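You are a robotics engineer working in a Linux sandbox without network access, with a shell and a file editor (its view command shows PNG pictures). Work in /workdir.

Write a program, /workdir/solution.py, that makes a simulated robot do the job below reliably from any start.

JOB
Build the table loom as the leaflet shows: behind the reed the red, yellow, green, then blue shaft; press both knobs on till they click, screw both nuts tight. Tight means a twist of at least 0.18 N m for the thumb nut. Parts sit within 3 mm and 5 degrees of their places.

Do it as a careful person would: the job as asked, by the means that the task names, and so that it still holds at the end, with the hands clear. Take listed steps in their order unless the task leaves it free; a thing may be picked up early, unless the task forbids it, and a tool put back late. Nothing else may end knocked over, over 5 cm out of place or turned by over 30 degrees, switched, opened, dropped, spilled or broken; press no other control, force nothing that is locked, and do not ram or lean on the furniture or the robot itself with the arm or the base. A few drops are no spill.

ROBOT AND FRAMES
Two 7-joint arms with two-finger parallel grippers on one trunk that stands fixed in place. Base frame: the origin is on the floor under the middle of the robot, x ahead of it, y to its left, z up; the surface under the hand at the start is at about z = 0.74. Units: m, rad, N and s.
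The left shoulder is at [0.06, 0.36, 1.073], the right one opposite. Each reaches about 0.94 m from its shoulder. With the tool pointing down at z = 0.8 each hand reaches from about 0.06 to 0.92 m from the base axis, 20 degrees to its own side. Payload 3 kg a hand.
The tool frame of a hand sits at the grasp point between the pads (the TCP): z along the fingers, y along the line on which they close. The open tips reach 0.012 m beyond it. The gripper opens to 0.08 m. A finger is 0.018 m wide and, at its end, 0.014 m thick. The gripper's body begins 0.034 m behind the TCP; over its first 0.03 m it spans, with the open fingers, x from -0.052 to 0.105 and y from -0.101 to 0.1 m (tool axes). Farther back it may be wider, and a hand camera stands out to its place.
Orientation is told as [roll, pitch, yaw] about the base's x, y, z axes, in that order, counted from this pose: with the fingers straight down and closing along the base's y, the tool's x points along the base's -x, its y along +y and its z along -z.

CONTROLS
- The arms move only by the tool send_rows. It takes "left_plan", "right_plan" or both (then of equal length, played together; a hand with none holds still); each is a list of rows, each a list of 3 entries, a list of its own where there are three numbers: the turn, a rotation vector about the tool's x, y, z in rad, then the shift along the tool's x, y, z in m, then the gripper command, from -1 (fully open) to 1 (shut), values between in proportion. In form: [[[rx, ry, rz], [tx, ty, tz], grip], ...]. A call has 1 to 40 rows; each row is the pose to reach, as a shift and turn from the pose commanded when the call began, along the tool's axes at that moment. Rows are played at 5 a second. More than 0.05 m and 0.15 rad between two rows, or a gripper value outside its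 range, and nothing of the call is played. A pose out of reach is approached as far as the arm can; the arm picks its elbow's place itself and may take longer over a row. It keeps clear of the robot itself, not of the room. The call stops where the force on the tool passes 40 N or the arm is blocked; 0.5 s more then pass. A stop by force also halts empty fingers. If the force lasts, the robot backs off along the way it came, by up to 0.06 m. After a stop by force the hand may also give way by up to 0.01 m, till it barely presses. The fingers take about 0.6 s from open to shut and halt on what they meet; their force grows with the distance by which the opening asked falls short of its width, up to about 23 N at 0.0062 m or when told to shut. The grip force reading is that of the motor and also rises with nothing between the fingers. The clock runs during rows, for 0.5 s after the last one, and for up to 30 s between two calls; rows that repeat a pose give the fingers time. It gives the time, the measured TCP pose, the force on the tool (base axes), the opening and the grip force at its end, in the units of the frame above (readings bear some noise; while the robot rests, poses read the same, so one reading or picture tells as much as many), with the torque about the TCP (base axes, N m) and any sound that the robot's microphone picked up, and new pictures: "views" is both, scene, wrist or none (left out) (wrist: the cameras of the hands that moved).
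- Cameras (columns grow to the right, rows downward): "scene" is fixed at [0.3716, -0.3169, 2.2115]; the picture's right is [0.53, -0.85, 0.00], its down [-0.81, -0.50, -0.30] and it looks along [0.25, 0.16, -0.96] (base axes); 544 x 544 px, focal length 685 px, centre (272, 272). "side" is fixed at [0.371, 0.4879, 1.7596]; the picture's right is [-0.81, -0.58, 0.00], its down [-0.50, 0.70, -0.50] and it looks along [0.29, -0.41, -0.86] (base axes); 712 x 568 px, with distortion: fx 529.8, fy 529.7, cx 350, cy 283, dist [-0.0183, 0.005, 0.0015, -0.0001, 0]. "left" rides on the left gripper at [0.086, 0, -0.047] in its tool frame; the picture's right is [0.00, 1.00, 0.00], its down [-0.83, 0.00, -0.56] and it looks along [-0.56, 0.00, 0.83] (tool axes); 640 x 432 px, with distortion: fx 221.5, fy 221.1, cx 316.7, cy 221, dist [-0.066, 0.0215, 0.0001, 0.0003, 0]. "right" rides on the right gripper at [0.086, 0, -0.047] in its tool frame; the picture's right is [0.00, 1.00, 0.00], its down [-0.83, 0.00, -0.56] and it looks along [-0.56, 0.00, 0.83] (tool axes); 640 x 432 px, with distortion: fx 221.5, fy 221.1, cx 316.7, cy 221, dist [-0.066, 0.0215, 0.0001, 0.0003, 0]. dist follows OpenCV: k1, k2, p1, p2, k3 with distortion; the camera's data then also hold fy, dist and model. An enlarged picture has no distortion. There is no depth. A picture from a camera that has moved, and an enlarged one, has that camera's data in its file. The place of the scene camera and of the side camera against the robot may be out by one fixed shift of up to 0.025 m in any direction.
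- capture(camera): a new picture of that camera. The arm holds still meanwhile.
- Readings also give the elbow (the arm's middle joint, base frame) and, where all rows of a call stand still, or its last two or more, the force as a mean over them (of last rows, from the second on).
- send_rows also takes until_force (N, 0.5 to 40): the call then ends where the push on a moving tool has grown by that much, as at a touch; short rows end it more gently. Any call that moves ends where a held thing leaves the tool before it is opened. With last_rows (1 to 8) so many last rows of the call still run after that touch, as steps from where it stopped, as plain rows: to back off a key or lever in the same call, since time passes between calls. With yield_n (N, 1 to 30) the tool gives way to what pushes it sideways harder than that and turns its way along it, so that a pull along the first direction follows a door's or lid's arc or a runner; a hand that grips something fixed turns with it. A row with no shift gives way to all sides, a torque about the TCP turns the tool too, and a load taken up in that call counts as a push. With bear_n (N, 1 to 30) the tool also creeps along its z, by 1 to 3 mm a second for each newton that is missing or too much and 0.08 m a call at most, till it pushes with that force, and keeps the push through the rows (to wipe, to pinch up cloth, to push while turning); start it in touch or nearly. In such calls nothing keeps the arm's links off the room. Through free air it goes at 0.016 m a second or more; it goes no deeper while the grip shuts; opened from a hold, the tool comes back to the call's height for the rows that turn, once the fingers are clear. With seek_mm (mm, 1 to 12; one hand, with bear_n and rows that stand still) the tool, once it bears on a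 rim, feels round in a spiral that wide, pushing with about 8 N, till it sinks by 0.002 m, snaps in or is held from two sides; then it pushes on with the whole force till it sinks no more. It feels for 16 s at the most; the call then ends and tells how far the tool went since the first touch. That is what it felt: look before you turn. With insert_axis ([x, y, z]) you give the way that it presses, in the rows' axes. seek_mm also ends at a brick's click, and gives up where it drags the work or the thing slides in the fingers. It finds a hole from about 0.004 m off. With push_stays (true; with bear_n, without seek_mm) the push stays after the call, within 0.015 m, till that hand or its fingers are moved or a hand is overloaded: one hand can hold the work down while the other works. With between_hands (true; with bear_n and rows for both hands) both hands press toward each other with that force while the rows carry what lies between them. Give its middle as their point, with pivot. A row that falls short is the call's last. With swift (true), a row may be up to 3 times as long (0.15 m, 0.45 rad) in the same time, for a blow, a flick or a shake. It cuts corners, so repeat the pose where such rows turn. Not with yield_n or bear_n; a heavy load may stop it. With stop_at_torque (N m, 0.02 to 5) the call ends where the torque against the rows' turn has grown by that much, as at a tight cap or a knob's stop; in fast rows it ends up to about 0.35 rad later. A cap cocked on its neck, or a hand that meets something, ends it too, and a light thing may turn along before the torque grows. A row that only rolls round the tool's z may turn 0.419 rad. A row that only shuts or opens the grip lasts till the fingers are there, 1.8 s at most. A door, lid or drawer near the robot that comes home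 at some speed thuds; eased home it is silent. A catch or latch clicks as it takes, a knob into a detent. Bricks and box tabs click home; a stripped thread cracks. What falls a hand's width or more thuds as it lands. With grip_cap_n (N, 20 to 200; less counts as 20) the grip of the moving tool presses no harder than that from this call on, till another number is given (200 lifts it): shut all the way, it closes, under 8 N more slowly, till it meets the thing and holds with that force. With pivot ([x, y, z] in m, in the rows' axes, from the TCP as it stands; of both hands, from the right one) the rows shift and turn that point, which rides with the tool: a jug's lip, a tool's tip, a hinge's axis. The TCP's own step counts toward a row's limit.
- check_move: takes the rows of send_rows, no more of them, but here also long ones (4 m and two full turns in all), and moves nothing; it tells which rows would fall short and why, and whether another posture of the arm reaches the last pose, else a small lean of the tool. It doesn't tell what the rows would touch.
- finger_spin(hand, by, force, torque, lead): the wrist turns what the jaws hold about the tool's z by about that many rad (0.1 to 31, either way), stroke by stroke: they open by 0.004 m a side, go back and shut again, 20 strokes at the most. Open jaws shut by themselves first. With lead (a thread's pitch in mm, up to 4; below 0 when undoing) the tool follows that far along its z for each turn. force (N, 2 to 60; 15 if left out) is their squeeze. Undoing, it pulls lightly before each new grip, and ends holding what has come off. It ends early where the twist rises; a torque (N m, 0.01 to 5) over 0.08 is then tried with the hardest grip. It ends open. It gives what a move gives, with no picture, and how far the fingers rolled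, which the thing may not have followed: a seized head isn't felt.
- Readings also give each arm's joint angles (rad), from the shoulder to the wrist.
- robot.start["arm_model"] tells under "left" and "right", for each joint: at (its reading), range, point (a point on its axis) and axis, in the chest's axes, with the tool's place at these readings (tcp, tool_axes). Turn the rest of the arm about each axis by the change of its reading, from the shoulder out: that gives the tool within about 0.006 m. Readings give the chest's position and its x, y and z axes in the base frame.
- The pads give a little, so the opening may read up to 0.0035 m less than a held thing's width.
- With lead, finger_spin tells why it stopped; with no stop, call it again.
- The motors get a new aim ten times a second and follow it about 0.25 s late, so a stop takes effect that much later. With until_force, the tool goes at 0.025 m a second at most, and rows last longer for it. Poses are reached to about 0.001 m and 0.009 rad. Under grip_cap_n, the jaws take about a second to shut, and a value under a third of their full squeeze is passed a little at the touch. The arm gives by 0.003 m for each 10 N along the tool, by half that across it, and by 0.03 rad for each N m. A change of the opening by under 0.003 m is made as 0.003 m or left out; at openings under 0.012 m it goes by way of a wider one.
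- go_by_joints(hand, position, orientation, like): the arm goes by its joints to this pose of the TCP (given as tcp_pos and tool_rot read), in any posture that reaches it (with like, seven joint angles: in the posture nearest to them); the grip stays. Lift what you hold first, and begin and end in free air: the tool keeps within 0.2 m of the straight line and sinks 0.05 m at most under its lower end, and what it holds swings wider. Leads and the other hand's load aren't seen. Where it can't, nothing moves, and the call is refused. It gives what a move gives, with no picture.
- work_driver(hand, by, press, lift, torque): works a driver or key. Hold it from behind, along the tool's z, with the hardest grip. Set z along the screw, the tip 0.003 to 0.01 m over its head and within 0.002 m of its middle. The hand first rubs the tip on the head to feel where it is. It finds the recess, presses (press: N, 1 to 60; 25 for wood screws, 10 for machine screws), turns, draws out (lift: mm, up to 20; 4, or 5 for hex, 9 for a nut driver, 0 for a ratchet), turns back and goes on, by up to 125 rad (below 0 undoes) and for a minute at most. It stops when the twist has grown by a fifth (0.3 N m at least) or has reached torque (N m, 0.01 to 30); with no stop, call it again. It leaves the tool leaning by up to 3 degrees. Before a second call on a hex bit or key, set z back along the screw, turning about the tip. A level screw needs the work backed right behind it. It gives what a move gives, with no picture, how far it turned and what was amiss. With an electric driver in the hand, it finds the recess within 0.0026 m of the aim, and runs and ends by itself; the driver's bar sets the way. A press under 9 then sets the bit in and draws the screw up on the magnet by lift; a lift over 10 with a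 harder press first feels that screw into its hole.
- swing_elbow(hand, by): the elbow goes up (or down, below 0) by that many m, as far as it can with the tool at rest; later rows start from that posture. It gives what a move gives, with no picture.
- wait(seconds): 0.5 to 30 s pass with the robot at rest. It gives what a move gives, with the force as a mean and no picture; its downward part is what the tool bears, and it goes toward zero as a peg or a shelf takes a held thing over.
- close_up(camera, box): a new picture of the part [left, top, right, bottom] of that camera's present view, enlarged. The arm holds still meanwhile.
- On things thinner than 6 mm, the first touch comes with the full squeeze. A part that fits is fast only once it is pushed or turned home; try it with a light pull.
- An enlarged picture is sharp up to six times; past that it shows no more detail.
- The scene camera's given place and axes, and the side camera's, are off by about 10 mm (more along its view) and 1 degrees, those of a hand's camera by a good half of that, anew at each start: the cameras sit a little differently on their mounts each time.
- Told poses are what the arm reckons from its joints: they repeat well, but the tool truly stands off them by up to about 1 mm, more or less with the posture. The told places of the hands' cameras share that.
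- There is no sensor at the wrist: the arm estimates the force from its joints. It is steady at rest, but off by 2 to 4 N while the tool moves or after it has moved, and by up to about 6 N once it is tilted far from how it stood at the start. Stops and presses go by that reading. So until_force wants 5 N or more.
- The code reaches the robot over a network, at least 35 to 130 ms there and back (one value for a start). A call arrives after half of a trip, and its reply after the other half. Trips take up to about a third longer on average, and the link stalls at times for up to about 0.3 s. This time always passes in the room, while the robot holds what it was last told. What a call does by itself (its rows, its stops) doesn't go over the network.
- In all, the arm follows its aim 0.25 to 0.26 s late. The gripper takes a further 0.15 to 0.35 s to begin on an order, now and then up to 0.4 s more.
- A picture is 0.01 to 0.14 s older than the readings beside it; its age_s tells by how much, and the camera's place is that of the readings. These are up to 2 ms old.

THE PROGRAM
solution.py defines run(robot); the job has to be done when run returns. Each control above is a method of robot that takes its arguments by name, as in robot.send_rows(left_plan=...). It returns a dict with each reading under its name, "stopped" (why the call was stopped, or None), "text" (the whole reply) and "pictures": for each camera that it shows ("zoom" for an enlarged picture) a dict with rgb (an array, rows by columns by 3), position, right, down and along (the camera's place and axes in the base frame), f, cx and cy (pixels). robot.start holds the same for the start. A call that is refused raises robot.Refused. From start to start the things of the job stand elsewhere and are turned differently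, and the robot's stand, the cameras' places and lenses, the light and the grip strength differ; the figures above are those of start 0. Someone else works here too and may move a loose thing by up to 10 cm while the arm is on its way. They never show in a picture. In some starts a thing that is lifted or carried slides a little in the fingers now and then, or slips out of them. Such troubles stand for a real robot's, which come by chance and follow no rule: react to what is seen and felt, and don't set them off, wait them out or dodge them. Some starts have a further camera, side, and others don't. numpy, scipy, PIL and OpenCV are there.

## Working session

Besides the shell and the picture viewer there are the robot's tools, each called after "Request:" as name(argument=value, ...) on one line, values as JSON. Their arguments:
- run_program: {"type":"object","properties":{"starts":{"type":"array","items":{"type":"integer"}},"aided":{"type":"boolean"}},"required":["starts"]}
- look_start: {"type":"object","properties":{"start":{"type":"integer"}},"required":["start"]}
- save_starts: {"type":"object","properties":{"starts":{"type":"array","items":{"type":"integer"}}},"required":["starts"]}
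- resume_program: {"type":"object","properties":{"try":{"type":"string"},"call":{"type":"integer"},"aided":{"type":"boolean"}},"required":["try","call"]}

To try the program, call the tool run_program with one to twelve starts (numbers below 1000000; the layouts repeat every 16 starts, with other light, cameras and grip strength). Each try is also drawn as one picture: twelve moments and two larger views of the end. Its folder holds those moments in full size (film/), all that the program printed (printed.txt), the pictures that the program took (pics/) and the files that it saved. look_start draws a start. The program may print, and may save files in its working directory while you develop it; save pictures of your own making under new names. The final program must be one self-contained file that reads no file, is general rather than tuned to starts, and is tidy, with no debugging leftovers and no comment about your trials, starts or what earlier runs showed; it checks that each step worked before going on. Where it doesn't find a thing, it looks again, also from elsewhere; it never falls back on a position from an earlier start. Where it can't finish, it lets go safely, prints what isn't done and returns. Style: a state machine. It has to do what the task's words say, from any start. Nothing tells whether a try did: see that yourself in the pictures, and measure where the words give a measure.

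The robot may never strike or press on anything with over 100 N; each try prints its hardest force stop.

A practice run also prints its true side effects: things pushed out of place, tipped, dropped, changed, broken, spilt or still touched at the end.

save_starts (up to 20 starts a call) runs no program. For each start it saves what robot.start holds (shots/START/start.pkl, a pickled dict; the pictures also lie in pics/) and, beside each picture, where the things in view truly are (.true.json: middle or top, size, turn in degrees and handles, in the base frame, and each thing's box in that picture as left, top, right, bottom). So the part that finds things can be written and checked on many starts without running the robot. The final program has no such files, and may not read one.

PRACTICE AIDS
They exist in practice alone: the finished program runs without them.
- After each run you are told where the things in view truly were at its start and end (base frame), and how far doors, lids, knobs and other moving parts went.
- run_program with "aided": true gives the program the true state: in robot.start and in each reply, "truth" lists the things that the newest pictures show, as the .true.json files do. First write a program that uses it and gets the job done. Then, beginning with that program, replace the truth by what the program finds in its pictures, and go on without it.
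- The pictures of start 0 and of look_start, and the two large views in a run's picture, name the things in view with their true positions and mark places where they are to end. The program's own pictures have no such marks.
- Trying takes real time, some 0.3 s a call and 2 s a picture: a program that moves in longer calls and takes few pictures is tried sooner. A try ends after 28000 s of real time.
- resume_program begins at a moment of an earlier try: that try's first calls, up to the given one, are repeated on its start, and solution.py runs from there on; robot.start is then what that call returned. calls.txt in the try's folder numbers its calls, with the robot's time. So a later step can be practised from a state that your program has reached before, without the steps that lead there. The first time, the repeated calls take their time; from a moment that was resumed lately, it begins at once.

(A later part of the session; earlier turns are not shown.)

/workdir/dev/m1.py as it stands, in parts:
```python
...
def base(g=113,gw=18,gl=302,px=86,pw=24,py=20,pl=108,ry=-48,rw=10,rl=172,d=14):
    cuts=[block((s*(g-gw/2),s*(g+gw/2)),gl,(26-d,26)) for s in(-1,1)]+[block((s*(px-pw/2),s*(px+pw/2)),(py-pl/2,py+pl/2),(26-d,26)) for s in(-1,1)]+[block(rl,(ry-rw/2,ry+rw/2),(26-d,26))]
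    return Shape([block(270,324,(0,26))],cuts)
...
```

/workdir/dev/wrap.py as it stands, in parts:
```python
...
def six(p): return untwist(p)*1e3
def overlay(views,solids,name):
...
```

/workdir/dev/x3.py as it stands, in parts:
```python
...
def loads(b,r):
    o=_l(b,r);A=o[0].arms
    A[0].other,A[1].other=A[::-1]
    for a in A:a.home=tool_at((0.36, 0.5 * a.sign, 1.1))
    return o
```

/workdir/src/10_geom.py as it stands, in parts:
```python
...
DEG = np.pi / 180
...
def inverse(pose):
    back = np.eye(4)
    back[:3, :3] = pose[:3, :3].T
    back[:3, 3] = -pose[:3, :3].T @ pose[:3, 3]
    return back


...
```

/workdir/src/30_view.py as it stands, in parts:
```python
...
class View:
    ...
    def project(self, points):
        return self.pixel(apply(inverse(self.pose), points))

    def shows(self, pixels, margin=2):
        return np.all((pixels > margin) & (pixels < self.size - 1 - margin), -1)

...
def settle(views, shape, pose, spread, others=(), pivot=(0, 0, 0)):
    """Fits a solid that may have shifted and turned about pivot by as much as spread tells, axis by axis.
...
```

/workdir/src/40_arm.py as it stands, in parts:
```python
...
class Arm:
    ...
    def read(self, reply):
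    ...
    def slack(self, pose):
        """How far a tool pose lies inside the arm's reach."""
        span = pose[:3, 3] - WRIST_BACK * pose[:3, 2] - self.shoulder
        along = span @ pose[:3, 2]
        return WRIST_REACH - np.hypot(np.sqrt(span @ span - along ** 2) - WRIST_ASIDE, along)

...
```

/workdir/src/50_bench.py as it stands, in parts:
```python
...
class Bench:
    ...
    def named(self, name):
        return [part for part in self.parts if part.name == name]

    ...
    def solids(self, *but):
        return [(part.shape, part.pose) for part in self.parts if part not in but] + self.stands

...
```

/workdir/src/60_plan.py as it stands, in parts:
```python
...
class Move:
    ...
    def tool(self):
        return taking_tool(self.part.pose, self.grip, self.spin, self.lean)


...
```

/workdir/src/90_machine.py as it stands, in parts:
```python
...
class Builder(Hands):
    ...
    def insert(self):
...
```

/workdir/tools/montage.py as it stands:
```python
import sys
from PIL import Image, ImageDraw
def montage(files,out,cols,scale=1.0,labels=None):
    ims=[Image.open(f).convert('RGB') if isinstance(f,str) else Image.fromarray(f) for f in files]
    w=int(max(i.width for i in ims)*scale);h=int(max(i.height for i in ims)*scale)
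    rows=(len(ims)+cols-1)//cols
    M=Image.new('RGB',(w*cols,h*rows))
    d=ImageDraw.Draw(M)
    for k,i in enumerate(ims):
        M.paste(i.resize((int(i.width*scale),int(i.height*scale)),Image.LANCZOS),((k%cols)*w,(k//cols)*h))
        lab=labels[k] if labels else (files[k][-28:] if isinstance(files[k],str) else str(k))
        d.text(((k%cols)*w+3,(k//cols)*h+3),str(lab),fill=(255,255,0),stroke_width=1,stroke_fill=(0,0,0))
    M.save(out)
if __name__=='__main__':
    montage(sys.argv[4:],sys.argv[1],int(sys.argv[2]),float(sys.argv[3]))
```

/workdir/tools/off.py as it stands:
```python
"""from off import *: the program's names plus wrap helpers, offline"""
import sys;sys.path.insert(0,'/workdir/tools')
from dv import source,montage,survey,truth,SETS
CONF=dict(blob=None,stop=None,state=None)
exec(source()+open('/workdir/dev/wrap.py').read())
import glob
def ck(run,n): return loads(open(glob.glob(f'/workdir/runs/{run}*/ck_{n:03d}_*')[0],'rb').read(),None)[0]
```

View /workdir/runs/034_start1/film.png

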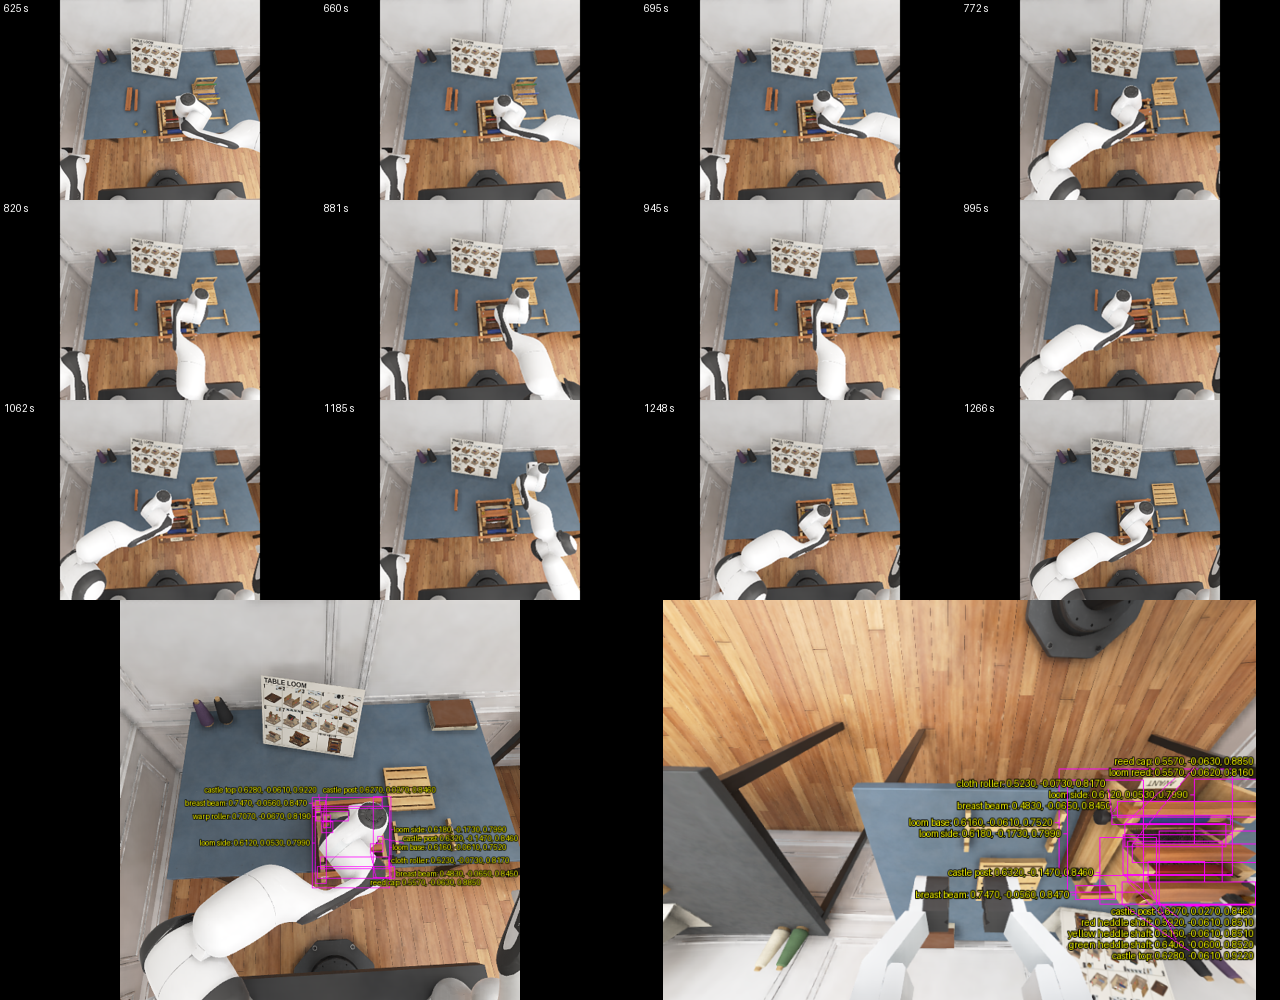

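View /workdir/runs/034_start1/ov_651_aim.jpg

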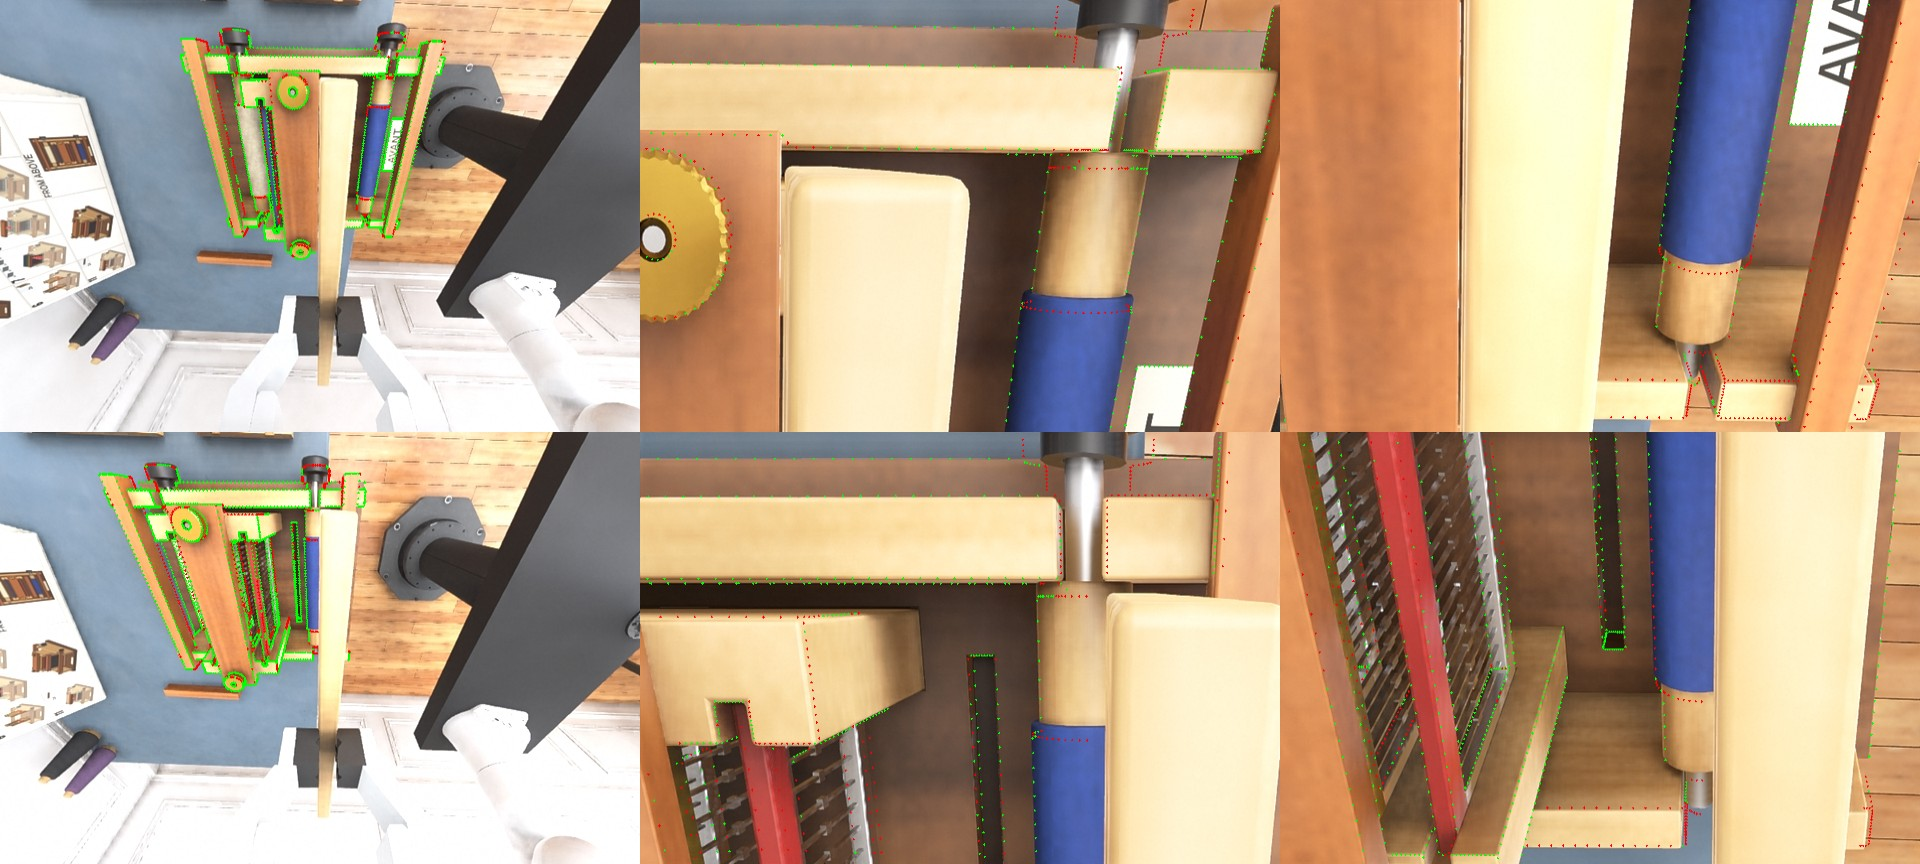

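```bash
cd /workdir && python3 tools/montage.py tmp/m.png 1 0.8 runs/034_start1/ov_622_sight.jpg runs/034_start1/ov_693_seated.jpg && cat > dev/t.py <<'E'
import sys;sys.path.insert(0,'tools')
from off import *
for n in (147,148,149,150,152,153):
    b=ck('034',n);m=b.move
    if m.arm.held is not None: print(n,inverse(m.arm.held)[:3,3]*1e3,six(m.grip@m.arm.held),m.lean/DEG,m.opening,m.grip[:3,3]*1e3,m.arm.slack(m.tool()))
E
python3 dev/t.py
```

```text
147 [-3.   0.3 18.4] [  3.1  -0.3 120.6  -0.1  -6.9   0. ] -20.0 0.03420848343981605 [  0.   0. 139.] 0.004021539109833494
148 [ -0.4   0.  139.4] [ 0.3  0.  -0.4  0.   0.6  0. ] -20.0 0.03420848343981605 [  0.   0. 139.] 0.004021539109833494
149 [ -0.4   0.  139.4] [ 0.3  0.  -0.4  0.   0.6  0. ] -20.0 0.03420848343981605 [  0.   0. 139.] 0.004021539109833494
150 [ -1.3   0.4 144.8] [ 1.1 -0.5 -5.8 -0.8  1.3 -1.9] -20.0 0.03420848343981605 [  0.   0. 139.] 0.2849890201996635
152 [ -1.4   0.8 144.6] [ 1.4 -0.9 -5.5 -0.7 -0.4  0.9] -20.0 0.03420848343981605 [  0.   0. 139.] 0.28330895299797815
153 [ -1.4   0.9 144.5] [ 1.6 -1.1 -5.5 -1.7 -1.   1.6] -20.0 0.03420848343981605 [  0.   0. 139.] 0.28327026296849245
```

View /workdir/tmp/m.png

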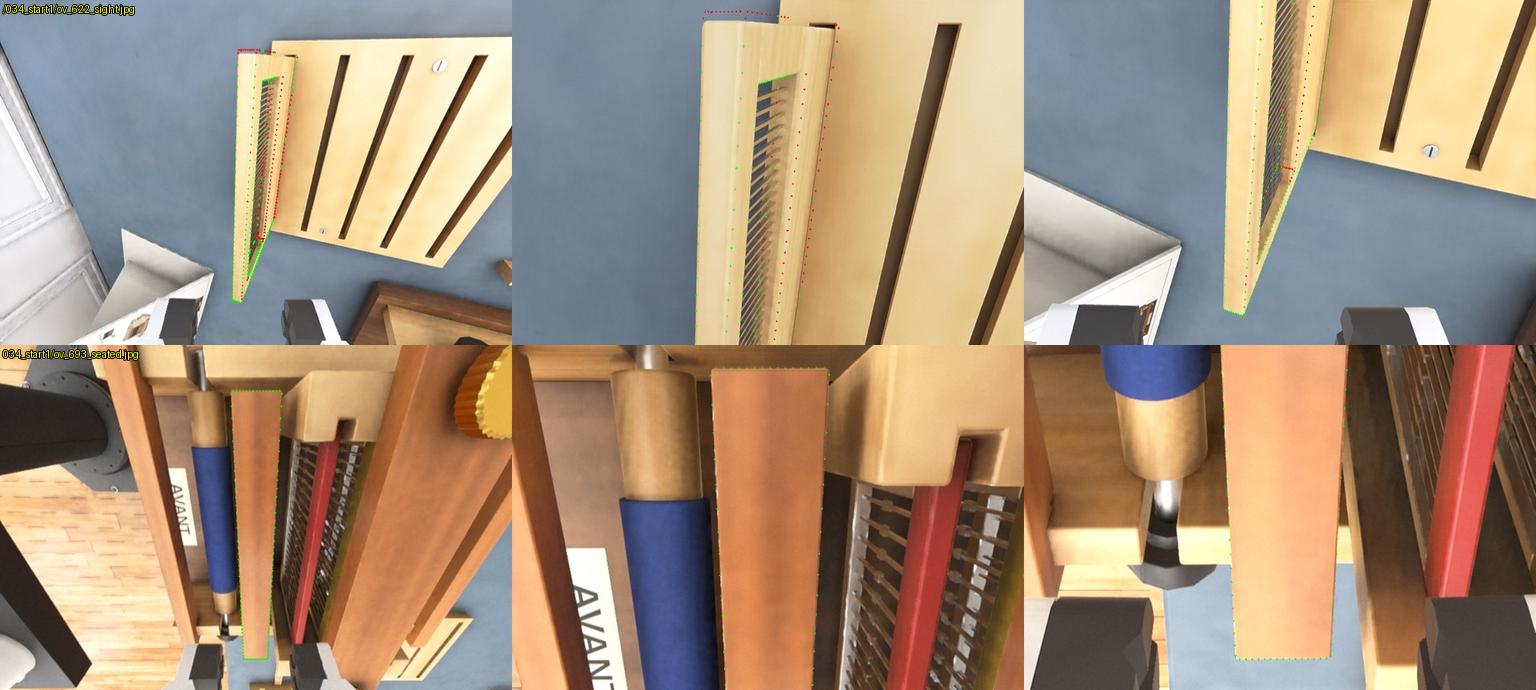

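```bash
cd /workdir && cat > dev/c4.py <<'E'
import sys;sys.path.insert(0,'tools')
from off import *
b,out=loads(open('runs/032_start1/cal.pkl','rb').read(),None)
B=b.bench;base=B.base
views=[o[2] for o in out if o[0]=='right']
for p in B.parts:
    if p.seat and p.kind.form in('roller','knob'):
        nom=base.pose@p.place
        sp=np.array([.006,.001,.001,0,.003,.003]) if p.kind.form=='roller' else np.array([.001,.001,.009,.003,.003,0])
        pose,m=settle(views,p.shape,nom,sp,B.solids(p))
        print(p.seat.name,m,six(inverse(nom)@pose),(inverse(base.pose)@pose)[:3,3]*1e3)
        p.pose=pose
import os;os.chdir('tmp')
T=[]
for k in (6,7,0,9):
    v=views[k]
    overlay([v],[(p.shape,p.pose) for p in B.parts if p.seat and p.kind.form in('roller','knob','side')],'k%d'%k)
    im=Image.open('ov_k%d.jpg'%k);raw=Image.fromarray(v.rgb.astype(np.uint8))
    for p in B.named('knob'):
        u=v.project(p.pose[:3,3][None])[0]
        if v.shows(u[None],20)[0]: T+=[i.crop((u[0]-50,u[1]-50,u[0]+50,u[1]+50)).resize((300,300),Image.BICUBIC) for i in (raw,im)]
W=Image.new('RGB',(1200,300*((len(T)+3)//4)))
for k,t in enumerate(T): W.paste(t,(k%4*300,k//4*300))
W.save('m.png')
E
OMP_NUM_THREADS=1 python3 dev/c4.py; grep -h -A14 "press c" runs/027*/printed.txt | cut -c1-170 | head -60
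```

```text
cloth roller 0.9263445810046943 [ 1.9 -1.  -1.3 -0.  -0.  -0.9] [  1.9 -93.   77.7]
warp roller 0.9241231164141892 [ 1.5 -0.6 -0.2 -0.  -0.9  2. ] [ 1.5 91.4 78.8]
warp knob 0.8722633779656079 [ 0.2  0.   1.9 -0.1  0.3 -0. ] [124.9  91.9  79.2]
cloth knob 0.5566193421333441 [ 0.7  0.7 -5.8 -0.1  0.1  0. ] [117.2 -92.7  79.7]
```

View /workdir/tmp/m.png

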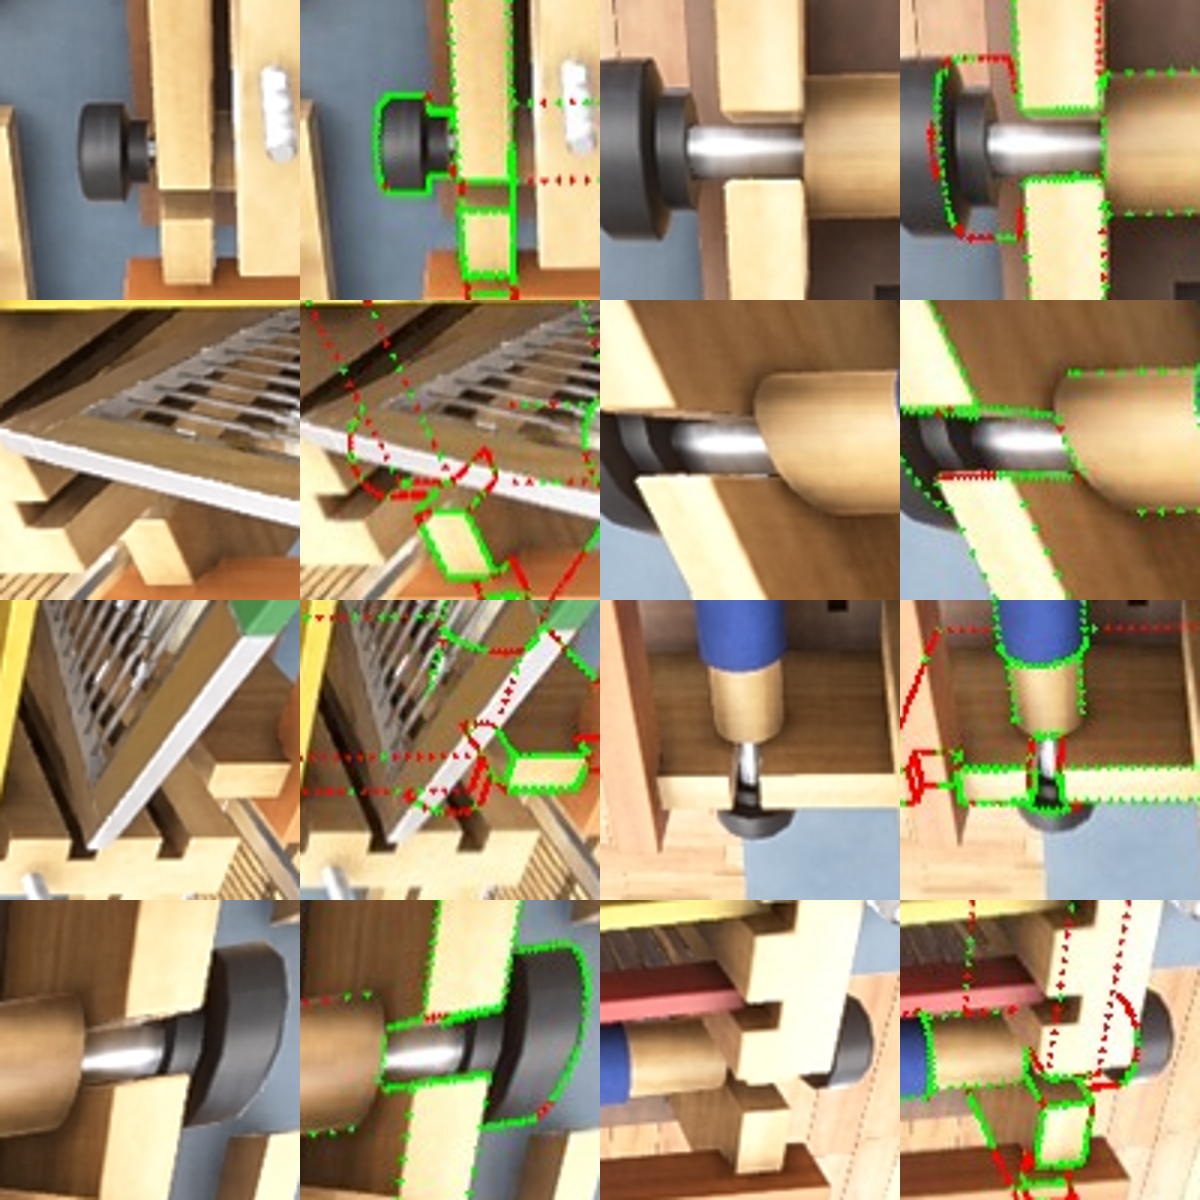

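```bash
cd /workdir && for r in 021 022 023 024 025 026 027; do echo == $r; grep -h -B3 -A22 "press c" runs/$r*/printed.txt | grep -v "sight\|take\|carry\|held" | cut -c1-150 | head -48; done
```

```text
== 021
   base 0.94 [ 2.4 -3.6  0.5  0.1  1.3 20.5]
   host 0.00 [-2.5  0.   0.   0.   0.   0. ]
   aim
STOP at 53 press call 201
== 022
[53] start c203 t337 
   stub 1.00 [ 0.1 -1.1 -0.3  0.   0.   0. ]
[54] press c206 t338 
   over [-0.4  0.4 22.  -4.1 -0.4  3.4] [-1.3  0.8  1.7]
   push [-0.5  0.5 19.2 -4.1 -0.4  3.4] [-0.7 -1.   1.5] [ 0.   1.  -0.8] [-0.2  0.  -0.6  0.3  1.3  3.5] None []
   push [-0.5  0.3 17.1 -4.1 -0.4  3.4] [-1.1 -0.4  1.6] [ 0.   1.2 -0.9] [-0.3  0.  -0.7  0.3  1.3  3.5] None []
   push [-0.5 -0.1 15.1 -4.1 -2.5  2.5] [-0.8 -0.9  1.9] [ 0.   1.5 -0.8] [-0.3  0.  -0.7  0.3  1.3  3.5] None []
   push [-0.   0.  11.9 -4.1 -2.5  2.5] [-1.7 -1.2  0.8] [-0.4  0.9 -0.6] [-0.3  0.  -0.7  0.3  1.3  3.5] None []
   push [ 0.1 -0.1  9.7 -4.1 -0.4  3.4] [-0.8 -0.8  0.5] [-0.5  0.8 -0.7] [-0.3  0.  -0.7  0.3  1.3  3.5] None []
   push [-0.1  0.1  7.5 -4.1 -0.4  3.4] [-0.7 -0.5  1.1] [-0.4  0.9 -0.8] [-0.3  0.  -0.7  0.3  1.3  3.5] None []
   push [-0.2 -0.   4.5 -4.1 -0.4  3.4] [-1.3  0.   0.8] [-0.4  0.9 -0.8] [-0.3  0.  -0.7  0.3  1.3  3.5] None []
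   push [ 0.  -0.2  2.2 -4.1 -0.4  3.4] [-0.8 -0.9  0.2] [-0.5  1.  -0.7] [-0.3  0.  -0.7  0.3  1.3  3.5] None []
   push [-0.1 -0.2  1.  -5.   0.1  3.4] [-2.4 -3.7  0.3] [-0.5  3.5 -0.8] [ 0.2  0.2 -0.6  0.3  1.3  3.5] None []
   push [ 0.3 -0.1 -0.1 -5.8  2.6  4.3] [-1.6 -6.2  0.2] [-0.9  5.2 -0.7] [ 1.3  0.5 -0.6  0.1  3.3  1.5] None []
   push [ 0.  -0.4 -1.1 -7.5  3.6  4.3] [-2.1 -7.9  0.1] [-1.3  6.7 -0.6] [ 2.3  0.8 -0.9  0.1  5.3  1.5] None []
   push [ 0.1 -0.8 -2.  -7.5  3.6  4.3] [ -2.9 -10.3   0.6] [-2.3  7.5  0.6] [ 3.1  1.  -0.9  1.   0.3  0.5] None []
   push [ 0.2 -0.4 -2.9 -7.8  4.6  2.9] [ -4.7 -13.6   0.3] [-2.6  9.4  0.9] [ 3.9  1.  -1.3  0.9  0.3 -1.5] None []
   push [ 0.1 -0.7 -3.8 -7.4  5.4  3.3] [ -5.3 -15.5   0. ] [-2.6 11.5  1. ] [ 4.7  1.3 -1.2  0.9  0.3 -1.5] None []
t: 358.0
left_tcp_pos: [0.7064, 0.0799, 0.8211]
left_tool_rot: [-0.001, -0.087, -1.578]
left_ft_force: [-2.6, 11.5, 1.0]
left_wrist_torque: [-0.02, 0.0, -0.06]
left_gripper_width: 0.0
left_finger_force: 26.6
== 023
[54] press c206 t0 
   over [ 0.1 -0.1 22.  -3.2 -1.   3.4] [-0.8 -0.1  1.6]
   on [-0.  -0.5  1.7 -3.2 -1.   3.4] [-2.1 -0.3  2. ]
   push [ 0.  -0.4  1.8 -3.2 -1.   3.4] [-2.3 -2.3  1.9] [-0.5  4.7 -0.3] 3.51 -275.41 []
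   push [-0.  -0.4  1.7 -4.9  2.1  4.3] [-3.7 -5.4  1.9] [-0.8  6.9  0. ] 6.16 -275.31 []
   push [ 0.4 -0.7  1.8 -4.4  2.6  2.9] [-4.4 -8.2  0.7] [-1.7 10.6  0.7] 9.41 -275.32 []
   push [ 0.4 -0.7  1.7 -7.5  3.6  4.3] [ -3.  -10.8   1.6] [-2.1 12.8  0.7] 11.80 -275.22 []
   push [ 0.3 -0.7  1.8 -5.2  5.2  3.8] [ -4.1 -13.1   1.8] [-0.4 15.5 -0.7] 14.31 -275.22 []
   push [ 0.3 -0.7  1.7 -7.4  5.4  3.3] [ -5.3 -16.3   1.8] [-2.6 18.1 -0.5] 17.21 -275.12 []
   push [ 0.3 -0.7  1.7 -7.4  5.4  3.3] [ -6.2 -18.    1.9] [-0.7 19.5 -0.7] 18.77 -275.12 []
   push [ 0.2 -0.8  1.7 -9.5  7.7  3.8] [ -7.1 -21.6   1.6] [-4.5 24.   0.5] 22.81 -274.92 []
   push [ 0.5 -0.8  1.3 -6.9 10.2 -3.4] [ -6.8 -22.1   0.6] [-1.4 24.4 -0.4] 23.27 -274.12 []
   push [ 0.4 -1.2  1.2 -6.9 10.2 -3.4] [ -7.8 -24.4   0.8] [-2.2 27.   0.2] 25.72 -273.92 []
   push [ -0.1  -1.7   1.2 -12.4  11.9  -3.1] [ -6.8 -27.5   0.7] [-3.5 31.1  0.9] 29.31 -273.92 []
   push [ -0.1  -2.1   1.5 -13.2  14.5  -2.3] [ -6.8 -28.9   0.2] [-2.8 32.4  0.6] 30.67 -274.02 []
t: 354.5
left_tcp_pos: [0.7076, 0.0734, 0.8206]
left_tool_rot: [-0.003, -0.07, -1.573]
left_ft_force: [-2.8, 32.4, 0.6]
left_wrist_torque: [-0.01, 0.07, 0.0]
left_gripper_width: 0.0
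left_finger_force: 26.3
left_joint angles: [0.351, 0.798, 0.065, 1.55, 0.028, 0.771, -1.197]
== 024
[54] press c206 t0 
   over [-0.4 -0.2 21.9 -4.1 -0.4  3.4] [-1.9  0.7  2. ]
   on [-0.   0.1  7.1 -4.3 -2.   1.8] [-0.5 -0.3  1.2]
   push [-0.  -0.3  5.9 -3.2 -1.   3.4] [-0.7  1.   0.7] [-0.3  1.9 -0.8] 0.45 -278.71 856
   push [ 0.2 -0.4  4.4 -3.2 -1.   3.4] [-1.1  0.3  1.4] [-0.5  3.7 -0.6] 1.70 -276.41 865
   push [ 0.3 -0.5  3.9 -3.2 -1.   3.4] [-1.3 -2.6  0. ] [-1.1  6.3 -0.2] 4.45 -275.61 867
   push [ 0.2 -0.6  3.8 -4.4  2.6  2.9] [-3.  -6.5 -0.1] [-1.6 10.   0.2] 8.26 -275.41 874
   push [ 0.2 -0.6  3.8 -5.8  2.6  4.3] [-4.3 -8.2  2.1] [-1.8 11.9  0.4] 10.06 -275.41 875
   push [ 0.2 -0.6  3.7 -7.5  3.6  4.3] [ -5.7 -11.9   1.9] [-2.5 15.5  1.1] 13.71 -275.52 882
   push [ 0.2 -0.6  3.8 -7.9  4.9  4.8] [ -3.6 -13.3   1.8] [-2.8 17.5  0.9] 15.40 -275.52 880
   push [ 0.2 -0.6  3.7 -7.9  4.9  4.8] [ -5.1 -17.    1.7] [-4.6 21.5  1.9] 19.25 -275.42 881
   push [ 0.2 -0.7  3.7 -9.6  5.9  4.8] [ -5.7 -18.7   1.6] [-5.1 23.6  2.2] 21.15 -275.32 880
   push [  0.1  -0.7   3.6 -10.7   6.9   4. ] [ -7.  -21.9   1.6] [-5.6 25.7  2.5] 23.81 -275.22 884
   TEXT send_rows ['heard: snap']
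   push [ 0.2 -1.   3.  -8.2 10.   5.1] [ -7.1 -23.4   1.8] [-5.  28.1  1.6] 25.76 -274.02 895
   push [ 0.1 -1.1  3.1 -7.5 10.   4.4] [ -8.2 -25.8   1.9] [-3.7 29.6  0. ] 27.72 -274.02 881
[55] release c226 t364 
   seated 0.24 [-1.9 -0.2  0.4  0.5 -2.1  0. ]
[56] choose c229 t366 
--
[61] start c241 t392 
   stub 1.00 [-0.8  0.5 -0.1  0.   0.   0. ]
[62] press c244 t394 
   over [-0.3  0.2 21.4 -6.4  3.7  0.6] [-1.8  1.5  0.9]
   on [-0.1  0.2  2.1 -6.4  3.7  0.6] [-1.6 -1.4  0.1]
   push [ 0.  -0.2  1.6 -6.4  3.7  0.6] [-2.7 -5.3 -0.1] [-2.   8.4 -0.1] 6.85 -277.10 861
   push [ 0.1 -0.2  1.9 -6.4  3.7  0.6] [-2.6 -7.5 -0.5] [-2.  11.   0.4] 9.25 -277.00 862
   push [ 0.  -1.   1.9 -7.6  2.7 -0. ] [-2.9 -9.7 -0.1] [-2.3 13.1  0.6] 11.40 -276.80 865
   push [ 0.3 -1.3  1.9 -9.1  4.7  1.3] [ -2.8 -13.4   1.1] [-3.1 18.   1.5] 15.70 -276.70 870
   push [  0.6  -1.5   1.7 -11.1   4.7   1.3] [ -2.5 -15.9   0.6] [-3.6 20.6  2.3] 18.25 -276.41 871
   TEXT send_rows ['heard: snap']
   push [ 0.6 -1.3  0.9 -6.1  4.7  1.3] [ -2.1 -17.2   1.3] [-3.4 22.8  2.2] 20.01 -275.50 879
   push [ 0.9 -1.3  1.1 -5.9  6.7  1.9] [ -2.4 -19.4   1.2] [-4.2 27.7  3.6] 23.56 -275.50 874
   push [ 0.4 -1.4  1.1 -6.1  4.7  1.3] [ -4.6 -23.2   1.7] [-4.2 30.5  4. ] 26.85 -275.50 869
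   push [ 0.6 -1.4  1.2 -7.1  6.7  1.3] [ -5.7 -27.7   0. ] [-5.  35.5  5.4] 31.59 -275.51 866
   push [ 1.  -1.4  1.2 -7.1  8.7  1.3] [ -4.7 -29.9   0.3] [-5.1 37.8  5.3] 33.85 -275.50 876
[63] release c259 t415 
   seated 0.46 [-0.2  0.4  0.5 -1.  -0.1  0. ]
[64] choose c262 t418 
== 025
== 026
== 027
```

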